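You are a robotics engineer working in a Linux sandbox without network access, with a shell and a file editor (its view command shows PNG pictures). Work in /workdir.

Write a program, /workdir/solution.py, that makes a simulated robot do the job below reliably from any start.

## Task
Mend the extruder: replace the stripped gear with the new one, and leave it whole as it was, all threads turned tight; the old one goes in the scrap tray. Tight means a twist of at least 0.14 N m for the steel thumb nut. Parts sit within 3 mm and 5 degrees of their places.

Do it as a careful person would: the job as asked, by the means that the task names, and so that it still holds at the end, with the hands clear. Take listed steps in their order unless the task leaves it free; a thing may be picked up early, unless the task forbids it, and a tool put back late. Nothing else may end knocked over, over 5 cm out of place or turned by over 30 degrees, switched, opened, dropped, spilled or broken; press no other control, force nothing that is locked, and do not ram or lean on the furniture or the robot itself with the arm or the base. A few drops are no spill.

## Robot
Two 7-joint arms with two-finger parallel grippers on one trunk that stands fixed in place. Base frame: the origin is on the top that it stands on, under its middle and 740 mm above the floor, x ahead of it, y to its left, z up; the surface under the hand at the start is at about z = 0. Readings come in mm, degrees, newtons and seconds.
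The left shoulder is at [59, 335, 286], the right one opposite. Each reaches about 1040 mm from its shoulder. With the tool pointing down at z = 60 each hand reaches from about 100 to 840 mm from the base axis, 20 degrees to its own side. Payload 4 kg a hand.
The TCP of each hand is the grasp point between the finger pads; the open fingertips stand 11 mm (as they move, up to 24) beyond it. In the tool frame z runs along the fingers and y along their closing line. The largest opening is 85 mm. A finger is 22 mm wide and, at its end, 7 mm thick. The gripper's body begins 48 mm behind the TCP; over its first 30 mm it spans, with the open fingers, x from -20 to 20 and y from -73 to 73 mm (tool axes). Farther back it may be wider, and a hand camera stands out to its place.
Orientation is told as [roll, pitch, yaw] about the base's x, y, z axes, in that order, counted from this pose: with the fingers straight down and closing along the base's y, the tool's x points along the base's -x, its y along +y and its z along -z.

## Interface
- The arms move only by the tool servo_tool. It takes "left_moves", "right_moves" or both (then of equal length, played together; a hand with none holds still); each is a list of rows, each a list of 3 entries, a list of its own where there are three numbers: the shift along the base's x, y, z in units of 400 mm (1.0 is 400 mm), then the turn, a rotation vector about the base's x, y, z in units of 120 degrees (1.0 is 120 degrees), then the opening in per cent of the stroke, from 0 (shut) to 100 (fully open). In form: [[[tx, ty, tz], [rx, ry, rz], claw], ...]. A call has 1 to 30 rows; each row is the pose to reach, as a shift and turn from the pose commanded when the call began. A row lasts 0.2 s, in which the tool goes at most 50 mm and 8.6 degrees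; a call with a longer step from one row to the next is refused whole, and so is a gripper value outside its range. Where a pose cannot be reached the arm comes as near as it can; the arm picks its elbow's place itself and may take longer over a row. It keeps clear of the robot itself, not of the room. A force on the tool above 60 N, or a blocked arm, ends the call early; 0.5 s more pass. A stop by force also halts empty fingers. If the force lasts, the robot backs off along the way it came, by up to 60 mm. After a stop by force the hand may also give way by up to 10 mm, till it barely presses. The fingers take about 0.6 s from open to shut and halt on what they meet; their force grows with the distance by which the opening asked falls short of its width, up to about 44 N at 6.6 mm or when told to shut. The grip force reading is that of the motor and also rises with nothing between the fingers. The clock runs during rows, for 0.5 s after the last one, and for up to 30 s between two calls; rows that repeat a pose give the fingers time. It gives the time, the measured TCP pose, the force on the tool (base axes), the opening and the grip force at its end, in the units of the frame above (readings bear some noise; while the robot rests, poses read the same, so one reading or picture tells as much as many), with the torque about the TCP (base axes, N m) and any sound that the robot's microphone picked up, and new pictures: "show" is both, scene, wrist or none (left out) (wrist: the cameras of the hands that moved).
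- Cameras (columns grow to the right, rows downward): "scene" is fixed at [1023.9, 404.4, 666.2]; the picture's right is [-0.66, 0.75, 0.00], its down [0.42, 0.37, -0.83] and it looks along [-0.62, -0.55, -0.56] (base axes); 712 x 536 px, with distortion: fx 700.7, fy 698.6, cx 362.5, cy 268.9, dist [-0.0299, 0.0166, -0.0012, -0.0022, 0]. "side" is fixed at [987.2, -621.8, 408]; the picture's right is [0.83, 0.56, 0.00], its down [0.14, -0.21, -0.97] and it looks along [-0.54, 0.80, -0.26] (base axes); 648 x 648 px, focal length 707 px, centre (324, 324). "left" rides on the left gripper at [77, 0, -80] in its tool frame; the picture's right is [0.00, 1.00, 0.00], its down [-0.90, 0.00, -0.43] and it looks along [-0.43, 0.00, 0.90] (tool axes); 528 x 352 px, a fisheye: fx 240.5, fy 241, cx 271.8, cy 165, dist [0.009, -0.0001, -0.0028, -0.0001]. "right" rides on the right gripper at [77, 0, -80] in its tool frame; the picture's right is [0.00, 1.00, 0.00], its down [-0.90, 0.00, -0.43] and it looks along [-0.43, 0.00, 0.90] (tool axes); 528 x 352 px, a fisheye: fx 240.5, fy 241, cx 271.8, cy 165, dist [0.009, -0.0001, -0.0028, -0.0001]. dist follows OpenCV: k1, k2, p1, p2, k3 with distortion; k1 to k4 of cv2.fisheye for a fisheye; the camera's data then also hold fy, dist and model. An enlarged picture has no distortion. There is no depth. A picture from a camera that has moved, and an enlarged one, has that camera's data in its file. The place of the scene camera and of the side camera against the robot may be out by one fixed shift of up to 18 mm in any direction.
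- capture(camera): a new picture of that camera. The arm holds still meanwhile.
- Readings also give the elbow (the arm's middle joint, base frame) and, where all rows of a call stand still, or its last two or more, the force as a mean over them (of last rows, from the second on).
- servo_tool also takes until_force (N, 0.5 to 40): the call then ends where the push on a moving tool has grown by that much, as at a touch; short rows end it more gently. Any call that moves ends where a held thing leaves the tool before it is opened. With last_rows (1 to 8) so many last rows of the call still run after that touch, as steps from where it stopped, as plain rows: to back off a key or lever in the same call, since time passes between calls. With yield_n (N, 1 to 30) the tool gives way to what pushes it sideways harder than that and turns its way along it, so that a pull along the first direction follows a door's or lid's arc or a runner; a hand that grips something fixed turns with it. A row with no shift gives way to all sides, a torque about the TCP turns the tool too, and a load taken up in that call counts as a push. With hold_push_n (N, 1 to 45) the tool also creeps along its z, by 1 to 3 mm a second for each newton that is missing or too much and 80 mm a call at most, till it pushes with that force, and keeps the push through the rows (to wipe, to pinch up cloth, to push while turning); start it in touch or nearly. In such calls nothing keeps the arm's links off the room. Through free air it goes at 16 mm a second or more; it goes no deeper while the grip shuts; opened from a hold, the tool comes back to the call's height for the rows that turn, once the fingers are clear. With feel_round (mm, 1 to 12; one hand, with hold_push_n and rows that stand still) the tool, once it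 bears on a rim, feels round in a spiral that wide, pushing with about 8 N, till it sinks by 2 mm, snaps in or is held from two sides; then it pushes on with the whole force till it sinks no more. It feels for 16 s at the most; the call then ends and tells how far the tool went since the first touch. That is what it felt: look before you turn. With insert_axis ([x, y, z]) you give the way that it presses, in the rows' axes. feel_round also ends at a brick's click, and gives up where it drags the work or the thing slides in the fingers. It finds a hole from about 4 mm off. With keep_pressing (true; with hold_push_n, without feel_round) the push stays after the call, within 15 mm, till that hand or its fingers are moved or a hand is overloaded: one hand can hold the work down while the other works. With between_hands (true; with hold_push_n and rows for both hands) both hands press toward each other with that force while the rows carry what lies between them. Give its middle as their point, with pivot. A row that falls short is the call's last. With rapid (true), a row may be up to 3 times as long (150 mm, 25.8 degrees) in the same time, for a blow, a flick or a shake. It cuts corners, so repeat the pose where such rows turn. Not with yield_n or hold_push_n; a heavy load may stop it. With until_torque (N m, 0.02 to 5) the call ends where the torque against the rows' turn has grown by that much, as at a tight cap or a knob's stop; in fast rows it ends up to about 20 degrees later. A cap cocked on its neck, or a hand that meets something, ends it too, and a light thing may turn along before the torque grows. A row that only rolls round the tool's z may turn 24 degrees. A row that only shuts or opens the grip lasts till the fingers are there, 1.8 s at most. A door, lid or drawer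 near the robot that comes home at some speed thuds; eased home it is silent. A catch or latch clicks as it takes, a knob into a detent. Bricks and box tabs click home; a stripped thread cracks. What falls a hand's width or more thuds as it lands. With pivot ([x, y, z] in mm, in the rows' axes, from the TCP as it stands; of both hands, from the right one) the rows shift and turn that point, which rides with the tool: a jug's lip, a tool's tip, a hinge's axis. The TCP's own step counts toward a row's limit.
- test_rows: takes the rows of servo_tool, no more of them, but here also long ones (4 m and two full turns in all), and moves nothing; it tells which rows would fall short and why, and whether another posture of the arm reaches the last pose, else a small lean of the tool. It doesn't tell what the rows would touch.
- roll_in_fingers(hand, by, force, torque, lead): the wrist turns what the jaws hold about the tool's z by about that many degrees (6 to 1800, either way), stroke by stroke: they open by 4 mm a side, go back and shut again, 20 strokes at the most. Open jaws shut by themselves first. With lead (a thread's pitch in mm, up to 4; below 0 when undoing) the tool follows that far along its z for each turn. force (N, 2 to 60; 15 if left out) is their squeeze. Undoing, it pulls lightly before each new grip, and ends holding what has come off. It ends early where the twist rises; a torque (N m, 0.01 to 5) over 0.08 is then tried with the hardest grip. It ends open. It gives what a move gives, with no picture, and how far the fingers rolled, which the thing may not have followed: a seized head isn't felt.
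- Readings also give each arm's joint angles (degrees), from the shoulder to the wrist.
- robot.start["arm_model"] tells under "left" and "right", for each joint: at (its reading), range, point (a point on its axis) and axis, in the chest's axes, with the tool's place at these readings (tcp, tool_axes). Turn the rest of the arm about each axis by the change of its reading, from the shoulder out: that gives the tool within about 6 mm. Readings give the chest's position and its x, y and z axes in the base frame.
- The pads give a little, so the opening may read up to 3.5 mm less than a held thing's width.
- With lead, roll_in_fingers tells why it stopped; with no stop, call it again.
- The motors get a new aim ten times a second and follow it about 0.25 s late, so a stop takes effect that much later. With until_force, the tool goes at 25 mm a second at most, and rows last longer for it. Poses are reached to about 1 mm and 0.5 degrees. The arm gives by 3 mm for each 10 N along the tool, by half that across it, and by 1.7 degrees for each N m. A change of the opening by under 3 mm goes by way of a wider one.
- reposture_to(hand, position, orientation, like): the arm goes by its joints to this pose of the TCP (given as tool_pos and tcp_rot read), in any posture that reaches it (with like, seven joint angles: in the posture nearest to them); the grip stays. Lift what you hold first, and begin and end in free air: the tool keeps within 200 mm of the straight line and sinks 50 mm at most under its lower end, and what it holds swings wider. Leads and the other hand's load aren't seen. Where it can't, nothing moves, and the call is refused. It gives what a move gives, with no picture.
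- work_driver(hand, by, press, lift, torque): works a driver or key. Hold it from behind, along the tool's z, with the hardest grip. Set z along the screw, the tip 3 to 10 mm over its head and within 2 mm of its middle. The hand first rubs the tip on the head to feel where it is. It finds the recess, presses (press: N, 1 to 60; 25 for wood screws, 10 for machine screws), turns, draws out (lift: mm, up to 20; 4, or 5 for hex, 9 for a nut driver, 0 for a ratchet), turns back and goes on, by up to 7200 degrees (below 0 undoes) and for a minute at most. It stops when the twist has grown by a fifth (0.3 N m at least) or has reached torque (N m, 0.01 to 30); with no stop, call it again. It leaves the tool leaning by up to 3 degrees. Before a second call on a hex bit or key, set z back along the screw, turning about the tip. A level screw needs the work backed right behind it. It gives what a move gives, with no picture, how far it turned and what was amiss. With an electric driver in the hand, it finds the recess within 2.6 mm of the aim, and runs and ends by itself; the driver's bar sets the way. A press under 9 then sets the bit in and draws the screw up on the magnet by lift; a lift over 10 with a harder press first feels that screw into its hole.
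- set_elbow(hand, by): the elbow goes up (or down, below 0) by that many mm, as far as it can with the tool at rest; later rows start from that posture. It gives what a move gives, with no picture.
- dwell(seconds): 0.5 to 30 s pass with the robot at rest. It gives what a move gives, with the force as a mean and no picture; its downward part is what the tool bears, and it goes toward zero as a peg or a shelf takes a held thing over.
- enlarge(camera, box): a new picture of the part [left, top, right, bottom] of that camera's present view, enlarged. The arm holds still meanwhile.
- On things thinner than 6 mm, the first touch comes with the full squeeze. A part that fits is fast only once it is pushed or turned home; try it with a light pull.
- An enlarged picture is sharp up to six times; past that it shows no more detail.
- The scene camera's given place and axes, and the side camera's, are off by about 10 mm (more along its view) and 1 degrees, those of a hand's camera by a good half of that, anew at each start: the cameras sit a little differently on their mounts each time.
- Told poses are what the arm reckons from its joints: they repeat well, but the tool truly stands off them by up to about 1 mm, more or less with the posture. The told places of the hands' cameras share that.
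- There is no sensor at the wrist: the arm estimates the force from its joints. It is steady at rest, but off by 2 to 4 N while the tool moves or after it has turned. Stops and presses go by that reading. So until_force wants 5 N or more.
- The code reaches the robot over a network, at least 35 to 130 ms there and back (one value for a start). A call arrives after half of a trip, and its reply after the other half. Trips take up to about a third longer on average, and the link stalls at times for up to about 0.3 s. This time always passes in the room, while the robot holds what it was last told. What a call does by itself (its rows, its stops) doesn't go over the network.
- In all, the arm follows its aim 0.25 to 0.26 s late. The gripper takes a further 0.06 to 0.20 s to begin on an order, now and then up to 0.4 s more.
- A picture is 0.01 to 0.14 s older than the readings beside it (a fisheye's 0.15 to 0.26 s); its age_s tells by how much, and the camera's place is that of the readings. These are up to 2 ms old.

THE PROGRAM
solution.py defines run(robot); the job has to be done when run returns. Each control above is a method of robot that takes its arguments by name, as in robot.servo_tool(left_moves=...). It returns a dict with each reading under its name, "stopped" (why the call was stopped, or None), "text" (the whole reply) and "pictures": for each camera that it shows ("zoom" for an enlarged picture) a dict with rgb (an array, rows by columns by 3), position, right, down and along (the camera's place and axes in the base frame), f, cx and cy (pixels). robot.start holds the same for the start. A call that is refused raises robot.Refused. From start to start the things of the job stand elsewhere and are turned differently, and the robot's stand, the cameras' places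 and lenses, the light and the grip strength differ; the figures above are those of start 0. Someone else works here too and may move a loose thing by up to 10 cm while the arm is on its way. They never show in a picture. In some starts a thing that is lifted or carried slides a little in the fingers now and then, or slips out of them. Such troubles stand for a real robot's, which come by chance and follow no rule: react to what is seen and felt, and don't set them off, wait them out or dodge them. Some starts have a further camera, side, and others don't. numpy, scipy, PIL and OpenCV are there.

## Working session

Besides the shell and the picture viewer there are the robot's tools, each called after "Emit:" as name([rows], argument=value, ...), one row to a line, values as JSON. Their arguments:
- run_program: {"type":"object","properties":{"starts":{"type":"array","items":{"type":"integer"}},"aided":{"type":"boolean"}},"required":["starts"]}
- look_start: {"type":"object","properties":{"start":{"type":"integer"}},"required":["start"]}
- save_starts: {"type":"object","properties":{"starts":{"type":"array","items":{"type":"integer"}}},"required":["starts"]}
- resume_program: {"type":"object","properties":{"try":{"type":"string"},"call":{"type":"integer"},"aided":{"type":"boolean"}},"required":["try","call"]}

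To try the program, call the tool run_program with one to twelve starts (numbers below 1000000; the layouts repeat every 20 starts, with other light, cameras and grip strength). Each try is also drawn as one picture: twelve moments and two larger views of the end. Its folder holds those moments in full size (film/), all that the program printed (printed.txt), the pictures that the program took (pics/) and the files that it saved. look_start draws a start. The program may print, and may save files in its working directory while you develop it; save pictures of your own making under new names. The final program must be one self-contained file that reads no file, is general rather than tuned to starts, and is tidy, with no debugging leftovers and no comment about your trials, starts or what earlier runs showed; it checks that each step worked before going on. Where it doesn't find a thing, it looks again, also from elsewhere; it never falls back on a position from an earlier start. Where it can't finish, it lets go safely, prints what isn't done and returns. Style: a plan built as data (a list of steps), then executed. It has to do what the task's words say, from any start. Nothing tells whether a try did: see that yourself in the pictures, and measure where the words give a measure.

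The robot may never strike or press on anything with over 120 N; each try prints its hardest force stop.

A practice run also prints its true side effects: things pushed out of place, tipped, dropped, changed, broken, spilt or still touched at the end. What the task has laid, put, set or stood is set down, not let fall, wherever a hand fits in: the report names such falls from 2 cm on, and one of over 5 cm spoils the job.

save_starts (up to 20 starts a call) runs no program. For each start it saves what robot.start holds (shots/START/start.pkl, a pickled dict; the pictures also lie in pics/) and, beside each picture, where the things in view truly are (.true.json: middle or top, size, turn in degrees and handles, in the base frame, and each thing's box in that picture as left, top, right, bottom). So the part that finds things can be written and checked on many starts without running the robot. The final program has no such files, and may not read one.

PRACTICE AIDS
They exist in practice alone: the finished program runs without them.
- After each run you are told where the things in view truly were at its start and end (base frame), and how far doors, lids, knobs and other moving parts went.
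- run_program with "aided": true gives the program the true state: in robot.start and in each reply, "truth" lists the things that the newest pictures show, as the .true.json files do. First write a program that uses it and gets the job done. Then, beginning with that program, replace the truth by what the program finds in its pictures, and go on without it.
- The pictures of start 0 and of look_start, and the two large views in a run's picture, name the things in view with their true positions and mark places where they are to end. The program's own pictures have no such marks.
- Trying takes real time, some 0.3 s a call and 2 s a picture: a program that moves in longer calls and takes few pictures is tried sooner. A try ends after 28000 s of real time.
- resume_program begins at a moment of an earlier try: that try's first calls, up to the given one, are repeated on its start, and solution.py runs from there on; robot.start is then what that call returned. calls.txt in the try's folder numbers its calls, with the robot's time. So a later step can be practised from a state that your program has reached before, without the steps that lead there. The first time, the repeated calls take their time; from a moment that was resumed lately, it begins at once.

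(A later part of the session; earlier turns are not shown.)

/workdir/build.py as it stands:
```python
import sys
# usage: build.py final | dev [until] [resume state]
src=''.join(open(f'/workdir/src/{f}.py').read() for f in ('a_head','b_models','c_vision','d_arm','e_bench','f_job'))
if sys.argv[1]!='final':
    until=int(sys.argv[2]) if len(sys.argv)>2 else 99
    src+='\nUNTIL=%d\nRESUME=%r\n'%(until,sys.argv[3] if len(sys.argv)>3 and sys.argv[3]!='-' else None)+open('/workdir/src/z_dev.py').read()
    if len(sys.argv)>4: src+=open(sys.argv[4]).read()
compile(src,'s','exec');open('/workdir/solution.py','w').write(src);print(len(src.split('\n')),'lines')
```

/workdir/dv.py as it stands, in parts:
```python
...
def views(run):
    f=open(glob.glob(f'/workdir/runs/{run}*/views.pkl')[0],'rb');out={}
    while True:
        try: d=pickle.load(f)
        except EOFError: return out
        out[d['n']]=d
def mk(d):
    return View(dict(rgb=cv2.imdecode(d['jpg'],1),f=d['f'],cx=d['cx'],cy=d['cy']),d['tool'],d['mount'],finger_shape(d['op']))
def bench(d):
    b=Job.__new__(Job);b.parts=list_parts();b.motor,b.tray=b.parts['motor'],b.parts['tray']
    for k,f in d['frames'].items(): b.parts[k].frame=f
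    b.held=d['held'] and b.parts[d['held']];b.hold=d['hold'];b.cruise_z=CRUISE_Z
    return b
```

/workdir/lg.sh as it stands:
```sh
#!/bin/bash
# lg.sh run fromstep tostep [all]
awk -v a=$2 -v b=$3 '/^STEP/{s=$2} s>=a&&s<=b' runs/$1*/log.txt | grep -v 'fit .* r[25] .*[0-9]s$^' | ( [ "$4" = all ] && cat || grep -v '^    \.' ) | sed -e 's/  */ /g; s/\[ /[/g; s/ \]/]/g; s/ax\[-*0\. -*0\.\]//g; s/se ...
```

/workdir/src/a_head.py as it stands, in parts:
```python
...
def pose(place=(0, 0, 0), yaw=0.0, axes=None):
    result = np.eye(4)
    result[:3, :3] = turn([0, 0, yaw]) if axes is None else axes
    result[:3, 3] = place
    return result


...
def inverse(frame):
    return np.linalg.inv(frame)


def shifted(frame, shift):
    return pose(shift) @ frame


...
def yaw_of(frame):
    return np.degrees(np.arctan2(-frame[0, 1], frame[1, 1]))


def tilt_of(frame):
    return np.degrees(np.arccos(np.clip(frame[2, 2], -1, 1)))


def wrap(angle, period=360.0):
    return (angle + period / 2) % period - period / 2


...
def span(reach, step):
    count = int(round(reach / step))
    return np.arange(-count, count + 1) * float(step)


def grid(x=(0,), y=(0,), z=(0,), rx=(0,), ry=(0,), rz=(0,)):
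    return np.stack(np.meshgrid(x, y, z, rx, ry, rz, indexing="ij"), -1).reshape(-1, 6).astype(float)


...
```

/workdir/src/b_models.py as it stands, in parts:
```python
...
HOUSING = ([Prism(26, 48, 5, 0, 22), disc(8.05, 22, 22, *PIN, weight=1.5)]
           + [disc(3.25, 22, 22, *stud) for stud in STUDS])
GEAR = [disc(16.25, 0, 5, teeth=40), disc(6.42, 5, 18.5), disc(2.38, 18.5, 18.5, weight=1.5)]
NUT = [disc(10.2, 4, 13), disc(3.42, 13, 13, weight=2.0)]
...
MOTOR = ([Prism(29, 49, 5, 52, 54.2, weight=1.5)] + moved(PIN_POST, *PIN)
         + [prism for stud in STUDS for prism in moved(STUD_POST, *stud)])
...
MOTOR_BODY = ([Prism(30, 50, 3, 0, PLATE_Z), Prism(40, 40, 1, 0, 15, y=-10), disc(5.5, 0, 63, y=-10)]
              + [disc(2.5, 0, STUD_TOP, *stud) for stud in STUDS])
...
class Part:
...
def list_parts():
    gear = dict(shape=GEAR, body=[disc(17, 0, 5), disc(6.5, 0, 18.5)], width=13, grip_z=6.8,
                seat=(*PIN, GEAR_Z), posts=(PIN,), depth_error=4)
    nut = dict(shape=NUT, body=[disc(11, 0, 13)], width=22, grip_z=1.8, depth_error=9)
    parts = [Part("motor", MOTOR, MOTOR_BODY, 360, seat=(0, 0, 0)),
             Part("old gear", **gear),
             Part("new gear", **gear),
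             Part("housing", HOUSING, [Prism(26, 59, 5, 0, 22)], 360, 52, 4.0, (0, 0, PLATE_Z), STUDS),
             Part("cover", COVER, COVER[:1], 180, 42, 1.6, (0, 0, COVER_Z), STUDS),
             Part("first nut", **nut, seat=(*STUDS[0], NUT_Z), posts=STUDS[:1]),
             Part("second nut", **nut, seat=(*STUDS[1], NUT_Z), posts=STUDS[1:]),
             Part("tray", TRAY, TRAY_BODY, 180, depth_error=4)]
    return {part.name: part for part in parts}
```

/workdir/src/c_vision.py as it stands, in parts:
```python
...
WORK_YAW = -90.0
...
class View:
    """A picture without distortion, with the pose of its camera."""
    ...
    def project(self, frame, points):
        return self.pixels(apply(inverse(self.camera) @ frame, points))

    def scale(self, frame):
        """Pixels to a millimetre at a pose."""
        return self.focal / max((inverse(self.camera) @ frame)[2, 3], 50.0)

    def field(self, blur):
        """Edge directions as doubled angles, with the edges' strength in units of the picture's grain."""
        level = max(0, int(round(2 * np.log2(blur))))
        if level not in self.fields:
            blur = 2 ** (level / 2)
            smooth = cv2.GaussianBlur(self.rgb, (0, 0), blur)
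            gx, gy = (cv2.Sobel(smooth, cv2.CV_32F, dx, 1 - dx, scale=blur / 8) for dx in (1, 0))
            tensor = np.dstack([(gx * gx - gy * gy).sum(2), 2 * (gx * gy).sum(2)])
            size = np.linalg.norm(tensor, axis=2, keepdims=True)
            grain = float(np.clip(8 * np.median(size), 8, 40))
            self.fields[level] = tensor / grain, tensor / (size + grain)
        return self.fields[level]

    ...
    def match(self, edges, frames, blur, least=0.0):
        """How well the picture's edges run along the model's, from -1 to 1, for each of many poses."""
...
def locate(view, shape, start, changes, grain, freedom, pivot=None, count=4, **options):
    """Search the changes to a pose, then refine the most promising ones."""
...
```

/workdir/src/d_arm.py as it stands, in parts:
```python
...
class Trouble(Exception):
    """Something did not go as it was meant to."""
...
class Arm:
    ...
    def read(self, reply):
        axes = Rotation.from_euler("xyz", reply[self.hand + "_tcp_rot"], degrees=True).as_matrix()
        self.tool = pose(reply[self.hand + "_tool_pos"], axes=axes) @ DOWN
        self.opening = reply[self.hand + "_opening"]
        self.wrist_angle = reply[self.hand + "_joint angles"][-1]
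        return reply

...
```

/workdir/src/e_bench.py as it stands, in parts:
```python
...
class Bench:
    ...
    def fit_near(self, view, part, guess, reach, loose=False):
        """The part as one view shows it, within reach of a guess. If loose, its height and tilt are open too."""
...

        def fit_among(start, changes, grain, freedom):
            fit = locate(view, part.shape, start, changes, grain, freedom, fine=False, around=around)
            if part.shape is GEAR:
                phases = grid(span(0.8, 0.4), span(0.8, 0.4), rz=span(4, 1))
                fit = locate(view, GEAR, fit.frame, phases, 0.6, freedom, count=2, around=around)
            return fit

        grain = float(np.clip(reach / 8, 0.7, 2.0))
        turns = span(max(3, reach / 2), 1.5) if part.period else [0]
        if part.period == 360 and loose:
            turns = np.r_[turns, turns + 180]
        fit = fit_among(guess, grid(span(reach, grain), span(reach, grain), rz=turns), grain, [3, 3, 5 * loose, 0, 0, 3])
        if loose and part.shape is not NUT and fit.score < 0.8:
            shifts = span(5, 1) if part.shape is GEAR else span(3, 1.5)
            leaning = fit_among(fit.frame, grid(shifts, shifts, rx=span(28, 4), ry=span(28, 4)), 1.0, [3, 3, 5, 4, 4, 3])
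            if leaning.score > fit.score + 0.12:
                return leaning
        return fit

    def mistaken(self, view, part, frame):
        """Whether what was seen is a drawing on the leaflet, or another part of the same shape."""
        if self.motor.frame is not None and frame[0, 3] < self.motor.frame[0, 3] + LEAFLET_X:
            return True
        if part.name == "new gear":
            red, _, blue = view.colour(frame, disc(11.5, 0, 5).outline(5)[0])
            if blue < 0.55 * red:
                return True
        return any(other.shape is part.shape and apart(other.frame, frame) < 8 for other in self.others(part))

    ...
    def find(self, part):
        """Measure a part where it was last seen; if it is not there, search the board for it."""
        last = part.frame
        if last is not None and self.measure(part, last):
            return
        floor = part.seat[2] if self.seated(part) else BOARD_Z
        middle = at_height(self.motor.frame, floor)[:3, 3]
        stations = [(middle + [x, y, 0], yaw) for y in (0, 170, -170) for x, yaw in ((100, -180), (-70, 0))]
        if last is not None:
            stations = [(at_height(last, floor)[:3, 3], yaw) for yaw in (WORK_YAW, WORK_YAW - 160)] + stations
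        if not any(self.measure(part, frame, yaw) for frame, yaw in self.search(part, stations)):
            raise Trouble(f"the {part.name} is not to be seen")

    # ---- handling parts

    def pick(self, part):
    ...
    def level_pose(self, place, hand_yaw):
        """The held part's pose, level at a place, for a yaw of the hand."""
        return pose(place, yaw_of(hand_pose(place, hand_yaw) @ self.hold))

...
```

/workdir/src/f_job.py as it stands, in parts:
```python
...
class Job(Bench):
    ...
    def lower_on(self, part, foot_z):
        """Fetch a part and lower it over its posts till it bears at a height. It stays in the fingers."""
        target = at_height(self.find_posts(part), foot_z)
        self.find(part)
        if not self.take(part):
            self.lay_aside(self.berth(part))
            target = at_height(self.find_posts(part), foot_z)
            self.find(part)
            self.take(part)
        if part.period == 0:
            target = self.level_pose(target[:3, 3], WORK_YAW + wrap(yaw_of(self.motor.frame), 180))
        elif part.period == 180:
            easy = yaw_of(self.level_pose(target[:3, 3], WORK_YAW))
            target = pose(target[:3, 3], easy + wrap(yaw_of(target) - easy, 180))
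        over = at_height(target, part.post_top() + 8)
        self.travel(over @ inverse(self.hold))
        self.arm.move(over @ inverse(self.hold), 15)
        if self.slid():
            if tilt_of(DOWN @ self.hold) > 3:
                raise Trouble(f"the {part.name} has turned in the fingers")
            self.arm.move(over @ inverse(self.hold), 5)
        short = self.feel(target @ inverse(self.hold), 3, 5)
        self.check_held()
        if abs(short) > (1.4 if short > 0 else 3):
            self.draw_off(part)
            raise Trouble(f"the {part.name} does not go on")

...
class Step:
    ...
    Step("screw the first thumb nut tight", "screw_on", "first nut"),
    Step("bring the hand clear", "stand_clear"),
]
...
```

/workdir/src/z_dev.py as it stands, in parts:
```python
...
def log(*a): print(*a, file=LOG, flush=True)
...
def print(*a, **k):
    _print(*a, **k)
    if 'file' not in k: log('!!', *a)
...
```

View /workdir/pics/a.png

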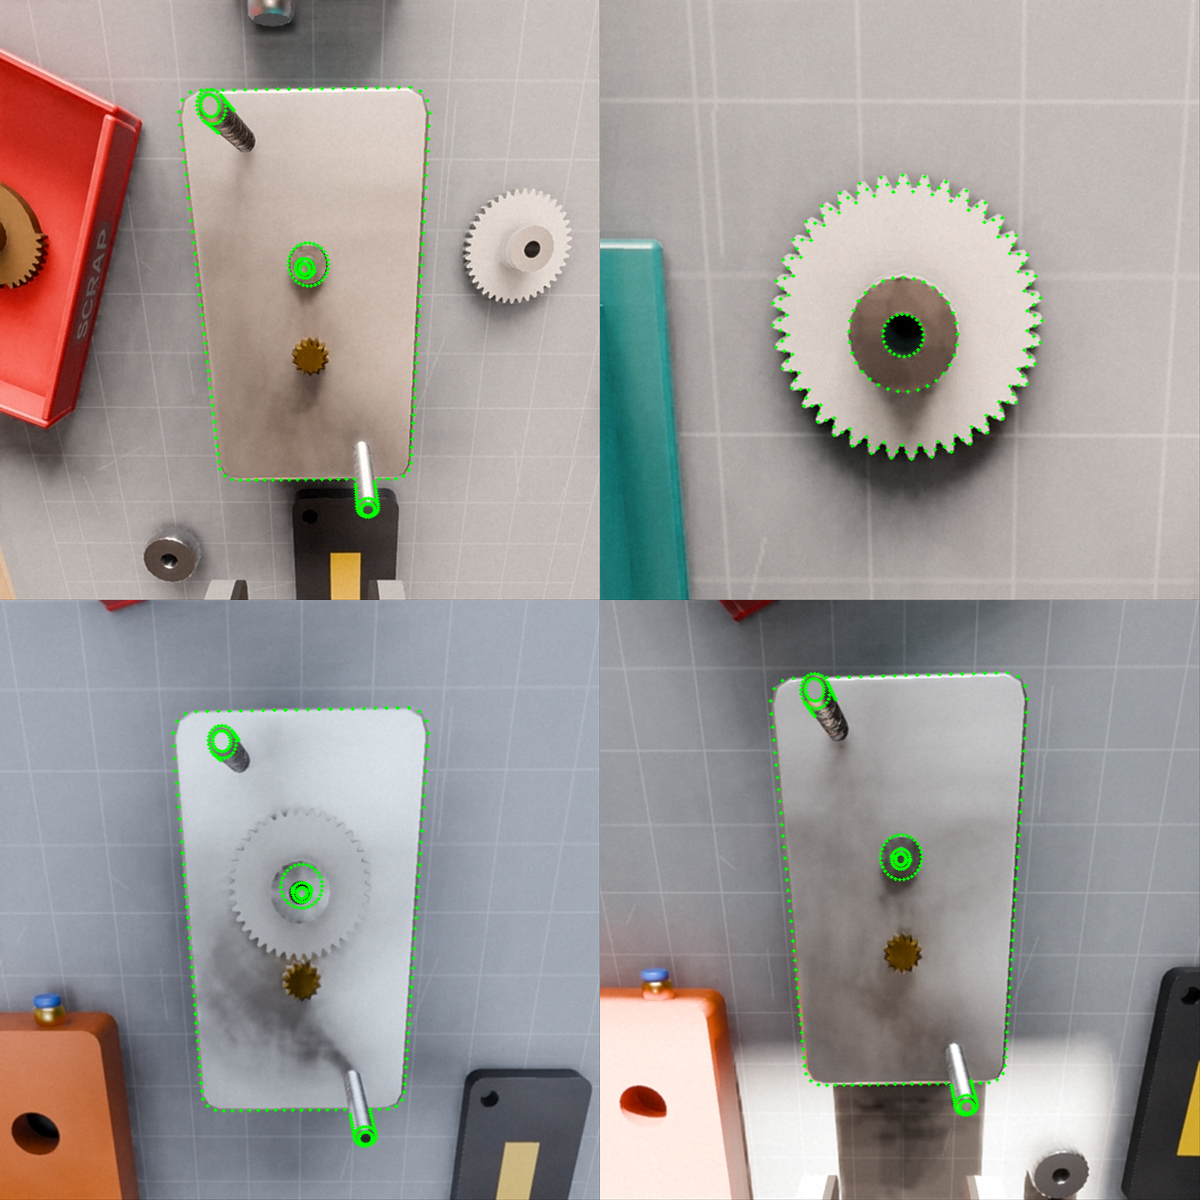

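```bash
cd /workdir && W=200 ./lg.sh 014_start0 9 9 | grep -v ' r[25] ' | head -14; echo; W=220 ./lg.sh 014_start4 11 11 | grep -v ' r[25] '| head -20;  echo; W=220 ./lg.sh 014_start7 8 8 | grep -v ' r[25] '| head -34
```

```text
STEP 9 put the gear housing back call 242 t 458.3 cpu 30
 fit 245 motor r10 [540.57 0.06 -0.15] y0.3  s0.74 0.5s
 MEASURE motor True [540.56 0.06 0.] y0.3  [([540.0, 0.0, 53.0], 91.0, 0, [13.0, 93.0])]
 POSTS housing [540.55 -0.2 55.] y0.3  seat [540.56 0.06 55.] y0.3  last [526.37 38.72 0.] y0.3  s0.76
 fit 248 housing r10 [541.45 128.96 9.14] y0.2  s0.98 0.2s
 MEASURE housing True [541.45 128.96 9.] y0.2  [([541.0, 128.0, 20.0], 91.0, 0, [9.0, 31.0])]
 fit 251 housing r3 [540.67 131.07 9.] y-2.8  s0.04 0.1s
!! put the gear housing back: the housing is no longer where it was
 fit 254 motor r10 [540.7 0.09 -0.09] y0.3  s0.72 0.5s
 MEASURE motor True [540.7 0.09 0.] y0.3  [([540.0, 0.0, 53.0], 91.0, 0, [13.0, 93.0])]
 POSTS housing [540.69 -0.04 55.] y0.3  seat [540.7 0.09 55.] y0.3  last [526.51 38.82 0.] y0.3  s0.76
 fit 257 housing r10 [533.31 137.04 12.52] y-0.4  s0.35 0.4s
 MEASURE housing False [541.45 128.96 9.] y0.2  [([588.0, 107.0, 20.0], 91.0, 0, [9.0, 31.0])]
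 fit 260 housing r8 [587.96 107.79 8.88] y1.0  s0.97 0.2s

STEP 11 screw the second thumb nut tight call 259 t 496.8 cpu 34
 fit 262 cover r10 [540.42 -0.18 77.09] y1.2  s0.90 0.1s
 MEASURE cover True [540.42 -0.18 77.] y1.2  [([541.0, 0.0, 82.0], 91.0, 0, [77.0, 86.0])]
 POSTS second nut [524.99 38.16 86.] y-0.0  seat [525.61 38.52 86.] y1.2  last [524.99 38.16 0.] y1.2  s0.86
 fit 265 second nut r10 [659.96 -0.53 9.72] y-0.5  s0.74 0.1s
 MEASURE second nut True [659.95 -0.56 9.] y-0.6  [([600.0, -100.0, 16.0], 134.0, 0, [9.0, 22.0]), ([660.0, -1.0, 16.0], 134.0, 0, [9.0, 22.0])]
 fit 268 second nut r3 [662.23 2.08 9.] y-0.6  s0.05 0.1s
!! screw the second thumb nut tight: the second nut is no longer where it was
 fit 271 cover r10 [540.41 -0.4 76.94] y1.2  s0.90 0.2s
 MEASURE cover True [540.41 -0.4 77.] y1.2  [([541.0, 0.0, 82.0], 91.0, 0, [77.0, 86.0])]
 POSTS second nut [524.9 38.11 86.] y-0.0  seat [525.62 38.3 86.] y1.2  last [524.9 38.11 0.] y1.2  s0.83
 fit 274 second nut r10 [649.44 -2.93 7.92] y-0.6  s0.13 0.1s
 MEASURE second nut False [659.95 -0.56 9.] y-0.6  [([600.0, -100.0, 16.0], 134.0, 0, [9.0, 22.0]), ([636.0, 50.0, 16.0], 129.0, 0, [9.0, 22.0])]
 fit 277 second nut r8 [636.56 50.14 8.29] y-0.0  s0.99 0.1s
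 fit 279 second nut r10 [636.55 49.42 8.61] y-0.1  s0.68 0.1s
 MEASURE second nut True [636.54 49.44 9.] y-0.1  [([600.0, -100.0, 16.0], 134.0, 0, [9.0, 22.0]), ([636.0, 50.0, 16.0], 129.0, 0, [9.0, 22.0])]
 fit 282 second nut r3 [636.13 49.15 9.] y-0.1  s0.78 0.1s
 FEEL short -0.40
 PICK second nut True [0.15 -0.38 -25.82] y119.6  [([600.0, -100.0, 16.0], 134.0, 0, [9.0, 22.0]), ([637.0, 49.0, 16.0], 130.0, 2, [9.0, 23.0])]
 steady 289 second nut [0.15 -0.38 -25.82] y119.6  free [524.58 39.11 102.98] y30.7 ax[0. -1.7] s0.65 now [524.57 37.68 101.37] y30.7 ax[-0.1 -0.3] [([600.0, -100.0, 16.0], 134.0, 0, [9.0, 22.0]), ([525.0, 38.0, 108.0], 

STEP 8 fit the new gear call 167 t 364.2 cpu 21
 fit 169 motor r10 [590.99 49.82 0.43] y-0.1  s0.69 0.5s
 MEASURE motor True [590.96 49.85 0.] y-0.1  [([590.0, 50.0, 53.0], 90.0, 0, [13.0, 93.0])]
 POSTS new gear [590.52 61.9 56.7] y-0.0  seat [590.98 61.85 56.7] y-0.1  last [590.52 61.9 0.] y-0.1  s0.64
 fit 172 new gear r10 [720.57 -63.37 6.14] y-4.1  s0.11 0.6s
 MEASURE new gear False [719.57 -56.68 9.] y-4.1  [([719.0, -56.0, 18.0], -149.0, 0, [9.0, 28.0])]
 fit 175 new gear r8 [718.16 -64. 11.72] y-8.4  s0.12 0.5s
 fit 176 new gear r8 [717.89 -64.14 9.38] y5.1  s0.12 0.5s
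 fit 180 new gear r8 [719.32 -57.65 10.28] y-4.1  s0.93 0.2s
 fit 182 new gear r10 [718.53 -57.85 10.5] y-4.2  s0.90 0.2s
 MEASURE new gear True [718.68 -57.64 9.] y-4.2  [([719.0, -56.0, 18.0], -149.0, 0, [9.0, 28.0])]
 fit 186 new gear r3 [718.05 -60.41 9.] y-6.1  s0.17 0.2s
!! fit the new gear: the new gear is no longer where it was
 fit 189 motor r10 [590.52 50.06 0.07] y-0.1  s0.74 0.5s
 MEASURE motor True [590.52 50.06 0.] y-0.1  [([590.0, 50.0, 53.0], 90.0, 0, [13.0, 93.0])]
 POSTS new gear [590.4 62.15 56.7] y-0.0  seat [590.54 62.06 56.7] y-0.1  last [590.4 62.15 0.] y-0.1  s0.61
 fit 192 new gear r10 [718.98 -55.88 10.93] y-4.1  s0.90 0.2s
 MEASURE new gear True [718.91 -56.04 9.] y-4.1  [([719.0, -56.0, 18.0], -149.0, 0, [9.0, 28.0])]
 fit 195 new gear r3 [719.23 -56.59 9.] y-4.1  s0.82 0.2s
 FEEL short 0.01
 PICK new gear False [1.84 -0.06 -32.62] y100.8 ax[-8.3 0.1] [([720.0, -56.0, 19.0], -149.0, 1, [9.0, 28.0])]
 FEEL short -0.64
 fit 207 motor r10 [590.65 49.8 0.29] y-0.1  s0.70 0.4s
 MEASURE motor True [590.62 49.82 0.] y-0.1  [([590.0, 50.0, 53.0], 90.0, 0, [13.0, 93.0])]
 POSTS new gear [590.41 62.05 56.7] y-0.0  seat [590.64 61.82 56.7] y-0.1  last [590.41 62.05 0.] y-0.1  s0.53
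 fit 210 new gear r10 [490.35 30.92 11.27] y10.8  s0.94 0.2s
 MEASURE new gear True [490.25 30.71 9.] y10.9  [([490.0, 30.0, 18.0], -134.0, 0, [9.0, 28.0])]
 fit 213 new gear r3 [490.18 30.17 9.] y10.9  s0.89 0.2s
 FEEL short 0.22
 PICK new gear True [0.29 0.01 -31.36] y100.7 ax[-0.1 0.] [([490.0, 30.0, 18.0], -134.0, 0, [9.0, 28.0])]
 steady 220 new gear [0.29 0.01 -31.36] y100.7 ax[-0.1 0.] free [590.07 62.34 82.45] y10.6 ax[-0.1 -1.] s0.75 now [590.22 62.02 81.84] y10.8 ax[-0.2 -0.1] [([590.0, 62.0, 92.0], -134.0, 1, [82.0, 101.0])]
 FEEL short 0.14
 fit 227 new gear r7 [590.55 61.85 56.7] y10.9  s0.93 0.2s
 fit 230 new gear r7 [590.77 61.77 56.7] y10.9  s0.87 0.2s
```

```bash
cd /workdir && W=220 ./lg.sh 014_start7 5 5 all | grep -v ' r[5] '| head -40; echo;  W=220 ./lg.sh 014_start3 10 10 all | grep -v ' r[5] '| sed -n 8,30p; echo; W=220 ./lg.sh 014_start7 10 10 | head -20
```

```text
STEP 5 take off the cover call 110 t 290.3 cpu 15
 . 111 t292.3 [590.4 -5.1 133.7] [0. 0. -90.2] F [-0.4 -1.1 -1.1] Tz 0.07 op 35.2 0.0 j7 84.1 ('d', [-60.1, 139.6, -0.1], 0) 
 fit 112 cover r10 [591.08 48.89 77.77] y-0.1  s0.93 0.2s
 MEASURE cover True [591.02 48.92 77.] y-0.1  [([590.0, 49.0, 82.0], 90.0, 0, [77.0, 86.0])]
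 . 113 t294.4 [591. 48.9 134.1] [0. 0. -90.2] F [-0.1 -0.6 -1.8] Tz 0.27 op 55.3 0.0 j7 75.7 ('d', [0.8, 54.0, 0.2], 0) 
 . 114 t295.5 [590.7 48.7 114.5] [0. 0. -90.2] F [-0.6 -0.5 -2.] Tz 0.24 op 55.3 0.3 j7 76.9 ('d', [0.0, 0.0, -19.4], 0) 
 fit 115 cover r3 [590.18 48.78 77.] y-0.1  s0.95 0.1s
 . 116 t297.5 [589.9 49.1 101.6] [0. 0. -90.2] F [-0.8 0.7 1.3] Tz 0.0 op 55.3 0.0 j7 77.3 ('d', [-0.7, -0.0, -13.5], 0) {'uf': 6.0} 
 FEEL short 0.39
 . 117 t298.6 [589.9 49.1 101.9] [0. 0.1 -90.2] F [-1.2 0.7 1.9] Tz -0.06 op 42.0 34.7 j7 77.3 ('d', [0.0, 0.0, 0.0], 0) 
 fit 118 cover r2 [589.66 48.67 77.] y-0.5  s0.87 0.1s
 PICK cover True [0.09 0.06 -25.07] y89.7 ax[-0.1 -0.] [([590.0, 49.0, 82.0], 90.0, 0, [77.0, 86.0])]
 . 119 t300.8 [590. 48.9 122.2] [0. 0. -90.2] F [1.7 1.1 -1.1] Tz 0.02 op 42.0 34.8 j7 76.4 ('d', [0.0, 0.0, 20.9], 0) {'uf': 12.0} 
 . 120 t301.9 [590.1 49. 137.] [0. 0. -90.2] F [2.3 0.6 -1.7] Tz -0.03 op 42.0 34.6 j7 75.7 ('d', [0.0, 0.0, 15.1], 0) 
 . 121 t303.7 [560.9 -72. 137.2] [-0.1 0.4 -89.7] F [0.3 0.3 -1.2] Tz 0.07 op 0.0 18.3 j7 94.9 ('d', [-29.2, -119.9, -0.0], 0) stopped in row 6 : the held thing left the tool; 
!! take off the cover: a move was cut short (stopped in row 6 : the held thing left the tool; 
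 . 122 t305.0 [560.7 -126.8 134.4] [0.1 0. -89.9] F [0.6 -0.1 0.5] Tz 0.04 op 0.0 18.4 j7 101.6 ('d', [0.0, -54.9, -3.0], 0) 
 fit 123 cover r10 [569.52 -76.67 9.35] y-4.1  s0.93 0.2s
 MEASURE cover True [569.52 -76.68 9.] y-4.1  [([570.0, -77.0, 14.0], 86.0, 0, [9.0, 18.0])]

 fit 280 cover r10 [620.22 -49.78 9.36] y-0.1  s0.87 0.2s
 MEASURE cover True [620.22 -49.81 9.] y-0.0  [([620.0, -50.0, 14.0], 90.0, 0, [9.0, 18.0])]
 . 281 t520.4 [620.3 -49.4 134.6] [0.2 -0.1 -90.] F [0.5 -0.1 -1.6] Tz -0.09 op 55.2 0.0 j7 64.2 ('d', [-0.2, 55.4, 0.2], 0) 
 . 282 t522.3 [619.9 -50.3 47.2] [0.2 -0.1 -90.] F [-0.6 -0.4 0.9] Tz -0.19 op 55.2 0.1 j7 64.1 ('d', [-0.0, -0.2, -87.6], 0) 
 fit 283 cover r3 [620.34 -50.52 9.] y-0.0  s0.88 0.1s
 . 284 t524.3 [620.1 -50.2 32.7] [-0.2 0.2 -90.] F [1.9 0. 0.1] Tz 0.06 op 55.2 0.0 j7 64.4 ('d', [0.2, -0.5, -13.8], 0) {'uf': 6.0} 
 FEEL short -0.48
 . 285 t525.8 [620.2 -50.2 33.1] [-0.1 0.2 -90.] F [1.8 0. -0.3] Tz 0.01 op 41.9 33.8 j7 64.4 ('d', [0.0, 0.0, 0.0], 0) 
 fit 286 cover r2 [620.09 -50.7 9.] y0.1  s0.86 0.1s
 PICK cover True [0.57 0.01 -24.17] y90.1 ax[-0.3 -0.1] [([620.0, -50.0, 14.0], 90.0, 0, [9.0, 18.0])]
 . 287 t528.5 [620.3 -50.7 135.8] [0.1 0.3 -90.] F [2.6 -0.3 -1.] Tz 0.1 op 0.0 25.5 j7 64.0 ('d', [0.0, 0.0, 103.2], 0) stopped in row 7 : the held thing left the tool; 
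!! put the cover back: a move was cut short (stopped in row 7 : the held thing left the tool; 
 . 288 t530.1 [539.6 -4.6 134.3] [-0.2 -0.1 -90.] F [1. 0.6 -1.4] Tz 0.03 op 0.0 25.1 j7 55.9 ('d', [-80.7, 45.7, -1.6], 0) 
 fit 289 housing r10 [539.98 49.83 55.35] y0.6  s0.96 0.2s
 MEASURE housing True [539.99 49.83 55.] y0.6  [([540.0, 49.0, 66.0], 90.0, 0, [55.0, 77.0])]
 POSTS cover [540.31 49.75 77.] y0.7  seat [539.99 49.83 77.] y0.6  last [525.82 88.69 0.] y0.6  s0.76
 . 291 t532.3 [620. -106.1 134.1] [-0.2 -0.1 -90.] F [1.4 0.7 -1.8] Tz 0.13 op 0.0 25.8 j7 67.9 ('d', [80.8, -101.3, -0.0], 0) 
 fit 292 cover r10 [620.74 -50.23 9.33] y0.2  s0.88 0.2s
 MEASURE cover True [620.73 -50.25 9.] y0.2  [([621.0, -51.0, 14.0], 90.0, 0, [9.0, 18.0])]
 . 293 t534.0 [621.1 -49.8 134.] [0. 0.2 -89.7] F [0.9 -1.2 -1.9] Tz 0.0 op 55.5 0.1 j7 63.5 ('d', [0.5, 55.9, 0.0], 0) 
 . 294 t536.0 [620.4 -50.4 46.6] [0. 0.2 -89.7] F [1.8 0.8 -0.3] Tz 0.08 op 55.5 0.0 j7 64.2 ('d', [-0.1, -0.2, -87.3], 0) 
 fit 295 cover r3 [620.69 -51.23 9.] y0.2  s0.91 0.1s
 . 296 t537.9 [620.6 -51.1 33.6] [0. 0.2 -89.7] F [0.1 -0.7 -0.5] Tz 0.11 op 55.5 0.1 j7 64.2 ('d', [0.1, -0.9, -13.5], 0) {'uf': 6.0} 

STEP 10 put the cover back call 256 t 478.9 cpu 31
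 fit 259 housing r10 [591.07 50.37 55.93] y-0.3  s0.96 0.2s
 MEASURE housing True [590.99 50.37 55.] y-0.3  [([591.0, 49.0, 66.0], 90.0, 0, [55.0, 77.0])]
 POSTS cover [590.51 49.84 77.] y-0.1  seat [590.99 50.37 77.] y-0.3  last [576.54 88.96 0.] y-0.3  s0.82
 fit 262 cover r10 [569.64 -76.58 9.8] y-4.1  s0.92 0.2s
 MEASURE cover True [569.61 -76.54 9.] y-4.1  [([570.0, -77.0, 14.0], 86.0, 0, [9.0, 18.0])]
 fit 265 cover r3 [569.69 -77.48 9.] y-4.0  s0.92 0.1s
 FEEL short -0.31
 fit 268 cover r2 [570.04 -77.54 9.] y-4.2  s0.87 0.1s
 PICK cover False [0.19 0.1 -25.93] y89.7 ax[-8. -0.2] [([570.0, -77.0, 14.0], 86.0, 0, [9.0, 18.0])]
 FEEL short -0.11
 fit 277 housing r10 [591.29 50.26 55.92] y-0.4  s0.96 0.2s
 MEASURE housing True [591.21 50.24 55.] y-0.4  [([591.0, 49.0, 66.0], 90.0, 0, [55.0, 77.0])]
 POSTS cover [591.21 50.24 77.] y-0.4  seat [591.21 50.24 77.] y-0.4  last [576.61 89.06 0.] y-0.4  s0.81
 fit 280 cover r10 [562.21 -68.49 9.72] y-0.3  s0.92 0.1s
 MEASURE cover True [562.18 -68.46 9.] y-0.3  [([562.0, -69.0, 14.0], 90.0, 0, [9.0, 18.0])]
 fit 283 cover r3 [561.95 -69.65 9.] y-0.3  s0.90 0.1s
 FEEL short 0.22
 fit 286 cover r2 [562.46 -69.82 9.] y-0.3  s0.82 0.1s
 PICK cover True [-0.19 0.09 -25.01] y90.1 ax[-0.2 -0.3] [([562.0, -69.0, 14.0], 90.0, 0, [9.0, 18.0])]
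```

```bash
cd /workdir && ls runs | tr '\n' ' '; ls runs/*/views.pkl; python - <<'E'
from dv import *
W=views('014_start3');d=W[247];print(d['truth'])
E
for f in runs/01[1-4]*/log.txt; do echo $f $(grep -E 'FEEL|^STEP' $f | awk '/^STEP/{printf "|"$2":"} /FEEL/{printf " "$3}'); done
```

```text
002_start7 003_start0 004_start0 005_start11 005_start15 005_start17 005_start3 005_start4 005_start5 006_start11 006_start15 006_start17 006_start3 006_start4 006_start5 007_start0 008_start0 009_start0 010_start0 011_start0 012_start0 013_start0 013_start3 014_start0 014_start3 014_start4 014_start7 runs/011_start0/views.pkl
runs/012_start0/views.pkl
runs/013_start0/views.pkl
runs/013_start3/views.pkl
runs/014_start0/views.pkl
runs/014_start3/views.pkl
runs/014_start4/views.pkl
runs/014_start7/views.pkl
[{'name': 'new gear', 'centre': [540.0, 62.0, 66.0], 'size': [34.0, 34.0, 18.0], 'yaw': -2.0, 'tilt': 0, 'foot_top_z': [57.0, 76.0]}, {'name': 'gear housing', 'centre': [451.0, -32.0, 20.0], 'size': [116.0, 52.0, 22.0], 'yaw': 90.0, 'tilt': 0, 'foot_top_z': [9.0, 31.0]}, {'name': 'housing cover', 'centre': [620.0, -50.0, 14.0], 'size': [94.0, 42.0, 9.0], 'yaw': 90.0, 'tilt': 0, 'foot_top_z': [9.0, 18.0]}, {'name': 'steel thumb nut', 'centre': [540.0, -110.0, 16.0], 'size': [22.0, 22.0, 13.0], 'yaw': 133.0, 'tilt': 0, 'foot_top_z': [9.0, 22.0]}, {'name': 'steel thumb nut', 'centre': [600.0, -130.0, 16.0], 'size': [22.0, 22.0, 13.0], 'yaw': 130.0, 'tilt': 0, 'foot_top_z': [9.0, 22.0]}, {'name': 'scrap tray', 'top': [515.0, 185.0, 13.0], 'size': [92.0, 72.0], 'yaw': 104.0}, {'name': 'extruder motor', 'centre': [540.0, 50.0, 53.0], 'size': [98.0, 58.0, 80.0], 'yaw': 91.0, 'tilt': 0, 'foot_top_z': [13.0, 93.0]}, {'name': 'extruder project board', 'centre': [540.0, 50.0, 25.0], 'size':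 [460.0, 280.0, 50.0], 'yaw': 90.0, 'tilt': 0, 'foot_top_z': [0.0, 51.0]}, {'name': 'scrap tray', 'centre': [515.0, 185.0, 20.0], 'size': [100.0, 80.0, 22.0], 'yaw': 104.0, 'tilt': 0, 'foot_top_z': [9.0, 31.0]}, {'name': 'extruder leaflet', 'centre': [262.0, 21.0, 133.0], 'size': [420.0, 193.0, 265.0], 'yaw': 88.0, 'tilt': 0, 'foot_top_z': [0.0, 265.0]}, {'name': 'blue t-shirt', 'centre': [323.0, 523.0, 34.0], 'corners': [[299.0, 421.0, 2.0], [426.0, 599.0, 6.0], [343.0, 631.0, 13.0], [214.0, 534.0, 9.0]], 'top_z': 120.0, 'own_corners': [[323.0, 592.0, 2.0], [323.0, 536.0, 1.0], [229.0, 496.0, 1.0], [405.0, 583.0, 5.0]], 'lies_open': 0.21, 'neck': [318.0, 432.0, 2.0]}, {'name': 'yellow patch plug', 'centre': [438.0, -328.0, 14.0], 'size': [11.0, 11.0, 46.0], 'yaw': 90.0, 'tilt': 90, 'foot_top_z': [8.0, 21.0]}, {'name': 'yellow patch lead', 'centre': [305.0, -328.0, 12.0], 'corners': [[193.0, -328.0, 15.0], [417.0, -328.0, 15.0], [417.0, -328.0, 15.0], [193.0, -328.0, 15.0]], 'top_z': 15.0}]
runs/011_start0/log.txt |0:|1:|2:|3: 0.30 -0.21
runs/012_start0/log.txt
runs/013_start0/log.txt |0:|1:|2:|3: -0.60 -0.92
runs/013_start3/log.txt |0:|1:|2:|3: -0.10 -0.32|4: 0.20 -0.26|5: -0.10 -0.00 0.28|6: 0.10
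runs/014_start0/log.txt |0:|1:|2:|3: 0.61 -1.45|4: 0.51 -0.47|5: -0.08 -0.12|6: -0.09 -0.01|7: -0.28 -0.00|8: 0.53 5.51 0.11 -0.38 0.17|9: -0.18 -0.32|10: -0.28 0.13|11: -0.09 -0.38|12: 0.10 -0.22|13:
runs/014_start3/log.txt |0:|1:|2:|3: -0.40 -0.06|4: -0.20 -0.18|5: 0.31 -0.25|6: 0.11 -0.13|7: -0.19 -0.60|8: 0.55 0.45 0.02 0.02|9: 0.20 0.19|10: -0.48 0.41 0.10|11: 0.01 -0.49|12: -0.09 -0.47|13:
runs/014_start4/log.txt |0:|1:|2:|3: 0.10 -0.31|4: -0.10 0.59|5: 0.29 0.10|6: -0.40 0.20|7: 0.32 -0.39|8: 0.11 0.14|9: 0.30 0.06|10: 0.01 0.06|11: -0.40 -0.84|12: -0.40 -0.55|13:
runs/014_start7/log.txt |0:|1:|2:|3: -0.18 0.25|4: -0.39 -1.31|5: 0.39|6: 0.10 0.03|7: 0.23 -2.67|8: 0.01 -0.64 0.22 0.14|9: -0.08 -0.38|10: -0.31 -0.11 0.22 -0.31|11: 0.48 -0.47|12: -0.40 -0.61|13:
```

```bash
cd /workdir && cat > reg.py <<'E'
# regression of fit_near on logged views
from dv import *
import sys,re
KEY={'old gear':'stripped','first nut':'nut','second nut':'nut','housing':'gear housing','cover':'cover','new gear':'new gear','motor':'motor','tray':'tray'}
def cases(runs,names):
    for run in runs:
        W=views(run)
        for l in open(glob.glob(f'runs/{run}*/log.txt')[0]):
            m=re.match(r'\s+fit (\d+) ([a-z ]+) r(10|3|7|8) ',l)
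            if not m or not any(n in m[2] for n in names): continue
            d=W[int(m[1])];b=bench(d);p=b.parts[m[2]];v=mk(d)
            ts=[t for t in d['truth'] if KEY[p.name] in t['name'] and 'foot_top_z' in t]
            if not ts: continue
            t=min(ts,key=lambda t:np.linalg.norm(v.project(np.eye(4),[t['centre']])[0]-264))
            if np.linalg.norm(v.project(np.eye(4),[t['centre']])[0]-264)>200: continue
            z=0 if p.name=='motor' else t['foot_top_z'][0]
            yield run,d['n'],int(m[3]),b,p,v,pose([*t['centre'][:2],z],t['yaw']-90),t
if __name__=='__main__':
    rng=np.random.default_rng(0);runs=sys.argv[2:] or ['013_start0','013_start3','014_start0','014_start3','014_start4','014_start7']
    bad=0;n=0
    for run,k,r,b,p,v,g,t in cases(runs,sys.argv[1].split(',')):
        out=[];t0=time.time()
        for i in range(4):
            s=shifted(g,[*rng.uniform(-1,1,2)*(r-2.5)*.8,0])
            out.append(b.fit_near(v,p,s,r,loose=r in(8,10)))
        sc=np.array([f.score for f in out]);n+=4;bad+=(sc<.45).sum()
        if sc.min()<.6 or np.ptp(sc)>.1: print(run,k,p.name,r,t['tilt'],sc,[round(float(tilt_of(f.frame))) for f in out],'%.1fs'%((time.time()-t0)/4))
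    print(bad,n)
E
python reg.py gear
```

```text
013_start0 47 new gear 10 0 [0.5  0.95 0.52 0.51] [21, 0, 18, 19] 0.4s
013_start3 48 new gear 10 16 [0.55 0.55 0.55 0.55] [0, 0, 0, 0] 0.5s
014_start0 45 new gear 8 0 [0.92 0.16 0.92 0.92] [0, 0, 0, 0] 0.2s
014_start0 47 new gear 10 0 [0.95 0.54 0.95 0.95] [0, 10, 0, 0] 0.2s
014_start0 159 old gear 3 0 [0.57 0.57 0.57 0.57] [0, 0, 0, 0] 0.1s
014_start0 183 new gear 10 0 [0.92 0.52 0.52 0.92] [0, 21, 19, 0] 0.3s
014_start0 186 new gear 8 0 [0.51 0.5  0.86 0.86] [21, 18, 0, 0] 0.2s
014_start0 187 new gear 8 0 [0.51 0.52 0.51 0.86] [19, 21, 22, 0] 0.4s
014_start0 189 new gear 10 0 [0.52 0.51 0.92 0.48] [21, 19, 0, 22] 0.4s
014_start0 193 new gear 8 0 [0.93 0.93 0.49 0.5 ] [0, 0, 12, 15] 0.3s
014_start0 195 new gear 10 0 [0.5  0.95 0.95 0.95] [8, 0, 0, 0] 0.2s
014_start0 222 new gear 10 0 [0.92 0.5  0.92 0.51] [0, 18, 0, 21] 0.3s
014_start3 46 new gear 8 16 [0.53 0.53 0.53 0.53] [0, 0, 0, 0] 0.5s
014_start3 61 new gear 8 16 [0.53 0.53 0.53 0.53] [0, 0, 0, 0] 0.4s
014_start3 62 new gear 8 16 [0.53 0.53 0.53 0.53] [0, 0, 0, 0] 0.4s
014_start3 70 new gear 10 16 [0.54 0.54 0.54 0.55] [0, 0, 0, 0] 0.4s
014_start3 182 old gear 3 0 [0.58 0.58 0.58 0.58] [0, 0, 0, 0] 0.1s
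014_start3 208 new gear 3 16 [0.1  0.09 0.1  0.12] [0, 0, 0, 0] 0.1s
014_start3 224 new gear 10 0 [0.92 0.92 0.51 0.92] [0, 0, 11, 0] 0.1s
014_start4 53 new gear 10 0 [0.88 0.88 0.2  0.88] [0, 0, 0, 0] 0.3s
014_start4 162 old gear 10 0 [0.76 0.95 0.95 0.95] [0, 0, 0, 0] 0.2s
014_start4 165 old gear 3 0 [0.6 0.6 0.6 0.6] [0, 0, 0, 0] 0.1s
014_start7 41 new gear 10 0 [0.93 0.52 0.93 0.51] [0, 10, 0, 16] 0.2s
014_start7 167 old gear 10 11 [0.48 0.48 0.48 0.48] [0, 0, 0, 0] 0.4s
014_start7 172 new gear 10 0 [0.88 0.88 0.12 0.88] [0, 0, 0, 0] 0.2s
014_start7 175 new gear 8 0 [0.89 0.89 0.89 0.46] [0, 0, 0, 21] 0.2s
014_start7 176 new gear 8 0 [0.46 0.89 0.89 0.89] [20, 0, 0, 0] 0.2s
014_start7 186 new gear 3 0 [0.16 0.16 0.16 0.8 ] [0, 0, 0, 0] 0.1s
014_start7 192 new gear 10 0 [0.13 0.1  0.88 0.88] [0, 0, 0, 0] 0.2s
014_start7 210 new gear 10 0 [0.94 0.94 0.5  0.94] [0, 0, 15, 0] 0.1s
12 236
```

```bash
cd /workdir && python - <<'E'
import re
p='src/c_vision.py';s=open(p).read()
s=s.replace('''    def field(self, blur):''','''    def reduced(self, factor):
        """The same view with pixels so many times as large."""
        size = int(len(self.rgb) / max(factor, 1))
        cx, cy = (self.centre + 0.5) * size / len(self.rgb)
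        picture = dict(rgb=cv2.resize(self.rgb, (size, size), interpolation=cv2.INTER_AREA),
                       f=self.focal * size / len(self.rgb), cx=cx, cy=cy)
        return View(picture, self.tool, inverse(self.tool) @ self.camera, self.fingers)

    def field(self, blur):''')
open(p,'w').write(s)
p='src/e_bench.py';s=open(p).read()
old=s[s.index("        def fit_among"):s.index("    def mistaken")]
new='''        def fit_among(start, changes, grain, freedom):
            if part.shape is not GEAR:
                return locate(view, part.shape, start, changes, grain, freedom, around=around)
            toothless = view.reduced(0.9 * view.scale(start))
            rough = locate(toothless, GEAR, start, changes, grain, freedom, fine=False, around=around)
            phases = grid(span(0.8, 0.4), span(0.8, 0.4), rz=span(4, 1))
            return locate(view, GEAR, rough.frame, phases, 0.6, freedom, rough.frame, 2, around=around)

        grain = float(np.clip(reach / 8, 0.7, 2.0))
        turns = span(max(3, reach / 2), 1.5) if part.period else [0]
        if part.shape is HOUSING and loose:
            turns = np.r_[turns, turns + 180]
        shifts = span(reach, grain)
        fit = fit_among(guess, grid(shifts, shifts, rz=turns), grain, [3, 3, 5 * loose, 0, 0, 3])
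        if loose and part.shape is not NUT and fit.score < 0.8:
            shifts, tilts = span(5, 1) if part.shape is GEAR else span(3, 1.5), span(28, 4)
            leaning = fit_among(fit.frame, grid(shifts, shifts, rx=tilts, ry=tilts), 1.0, [3, 3, 5, 4, 4, 3])
            if leaning.score > fit.score + 0.12:
                return leaning
        return fit

'''
s=s.replace(old,new);open(p,'w').write(s)
E
python reg.py gear
```

```text
014_start0 159 old gear 3 0 [0.57 0.57 0.57 0.57] [0, 0, 0, 0] 0.1s
014_start3 182 old gear 3 0 [0.57 0.57 0.58 0.58] [0, 0, 0, 0] 0.1s
014_start3 208 new gear 3 16 [0.24 0.22 0.18 0.23] [0, 0, 0, 0] 0.1s
014_start4 165 old gear 3 0 [0.6  0.59 0.6  0.6 ] [0, 0, 0, 0] 0.1s
4 236
```

```bash
cd /workdir && sed -i "s/if sc.min()<.6 or np.ptp(sc)>.1:/if sc.min()<.6 or np.ptp(sc)>.1 or t['tilt']>2:/" reg.py && python reg.py gear,nut,cover,housing,motor,tray
```

```text
013_start0 9 cover 8 0 [0.7  0.7  0.48 0.7 ] [0, 0, 25, 0] 0.2s
013_start0 50 first nut 10 0 [0.6  0.63 0.62 0.54] [0, 0, 0, 0] 0.1s
013_start3 46 new gear 8 16 [0.94 0.94 0.94 0.94] [16, 16, 16, 16] 0.5s
013_start3 48 new gear 10 16 [0.95 0.95 0.95 0.95] [16, 16, 16, 16] 0.5s
014_start0 9 cover 8 0 [0.69 0.24 0.24 0.69] [0, 0, 0, 0] 0.2s
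014_start0 39 tray 8 0 [0.75 0.64 0.73 0.72] [0, 0, 0, 0] 0.3s
014_start0 50 first nut 10 0 [0.6  0.56 0.65 0.58] [0, 0, 0, 0] 0.1s
014_start0 159 old gear 3 0 [0.57 0.57 0.57 0.57] [0, 0, 0, 0] 0.1s
014_start0 176 tray 10 0 [0.79 0.68 0.79 0.74] [0, 0, 0, 9] 0.2s
014_start0 219 motor 10 0 [0.7  0.59 0.7  0.69] [0, 0, 0, 0] 0.3s
014_start3 46 new gear 8 16 [0.93 0.93 0.93 0.93] [16, 16, 16, 16] 0.5s
014_start3 61 new gear 8 16 [0.93 0.93 0.93 0.93] [16, 16, 16, 16] 0.5s
014_start3 62 new gear 8 16 [0.92 0.92 0.92 0.92] [16, 16, 16, 16] 0.5s
014_start3 70 new gear 10 16 [0.95 0.95 0.95 0.95] [16, 16, 16, 16] 0.5s
014_start3 182 old gear 3 0 [0.58 0.58 0.58 0.58] [0, 0, 0, 0] 0.1s
014_start3 204 new gear 10 16 [0.91 0.91 0.91 0.91] [16, 16, 16, 16] 0.5s
014_start3 208 new gear 3 16 [0.21 0.21 0.22 0.21] [0, 0, 0, 0] 0.1s
014_start4 165 old gear 3 0 [0.6  0.6  0.6  0.59] [0, 0, 0, 0] 0.1s
014_start4 184 motor 10 0 [0.66 0.56 0.67 0.67] [0, 0, 0, 0] 0.4s
014_start7 34 tray 8 11 [0.83 0.82 0.82 0.83] [0, 0, 0, 0] 0.1s
014_start7 36 tray 10 11 [0.75 0.72 0.73 0.73] [0, 0, 0, 0] 0.3s
014_start7 110 second nut 10 0 [0.59 0.6  0.62 0.61] [0, 0, 0, 0] 0.0s
014_start7 143 tray 10 11 [0.79 0.79 0.79 0.79] [0, 0, 0, 0] 0.3s
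014_start7 155 tray 10 11 [0.78 0.79 0.77 0.79] [0, 0, 0, 0] 0.3s
014_start7 165 tray 10 11 [0.8  0.78 0.8  0.8 ] [0, 0, 0, 0] 0.2s
014_start7 167 old gear 10 11 [0.75 0.75 0.75 0.75] [11, 11, 11, 11] 0.4s
014_start7 207 motor 10 0 [0.61 0.58 0.7  0.69] [0, 0, 0, 0] 0.3s
014_start7 233 motor 10 0 [0.78 0.78 0.62 0.79] [0, 0, 0, 0] 0.3s
6 1064
```

```bash
cd /workdir && python - <<'E'
def sub(p,a,b):
    s=open(p).read();assert s.count(a)==1,(p,a,s.count(a));open(p,'w').write(s.replace(a,b))
sub('src/b_models.py','''Part("motor", MOTOR, MOTOR_BODY, 360, seat=(0, 0, 0)),''','''Part("motor", MOTOR, MOTOR_BODY, 360, seat=(0, 0, 0), depth_error=9),''')
sub('src/e_bench.py','''            raise Trouble(f"the {part.name} is not to be seen")
''','''            raise Trouble(f"the {part.name} is not to be seen")
        if last is not None and part.period == 180 and abs(wrap(yaw_of(part.frame) - yaw_of(last))) > 90:
            part.frame = part.frame @ pose(yaw=180)
''')
sub('src/f_job.py','''        elif part.period == 180:
            easy = yaw_of(self.level_pose(target[:3, 3], WORK_YAW))
            target = pose(target[:3, 3], easy + wrap(yaw_of(target) - easy, 180))
''','')
sub('src/f_job.py','''    Step("bring the hand clear"''','''    Step("see that the stripped gear is still in the scrap tray", "scrap", "old gear"),
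    Step("bring the hand clear"''')
E
cat > ed.py <<'E'
def sub(p,a,b):
    p='/workdir/src/'+p+'.py';s=open(p).read();assert s.count(a)==1,(p,a,s.count(a));open(p,'w').write(s.replace(a,b))
def between(p,a,b,new):
    p='/workdir/src/'+p+'.py';s=open(p).read();i=s.index(a);j=s.index(b,i+1) if b else len(s);open(p,'w').write(s[:i]+new+s[j:])
E
python build.py dev
```

```text
1290 lines
```

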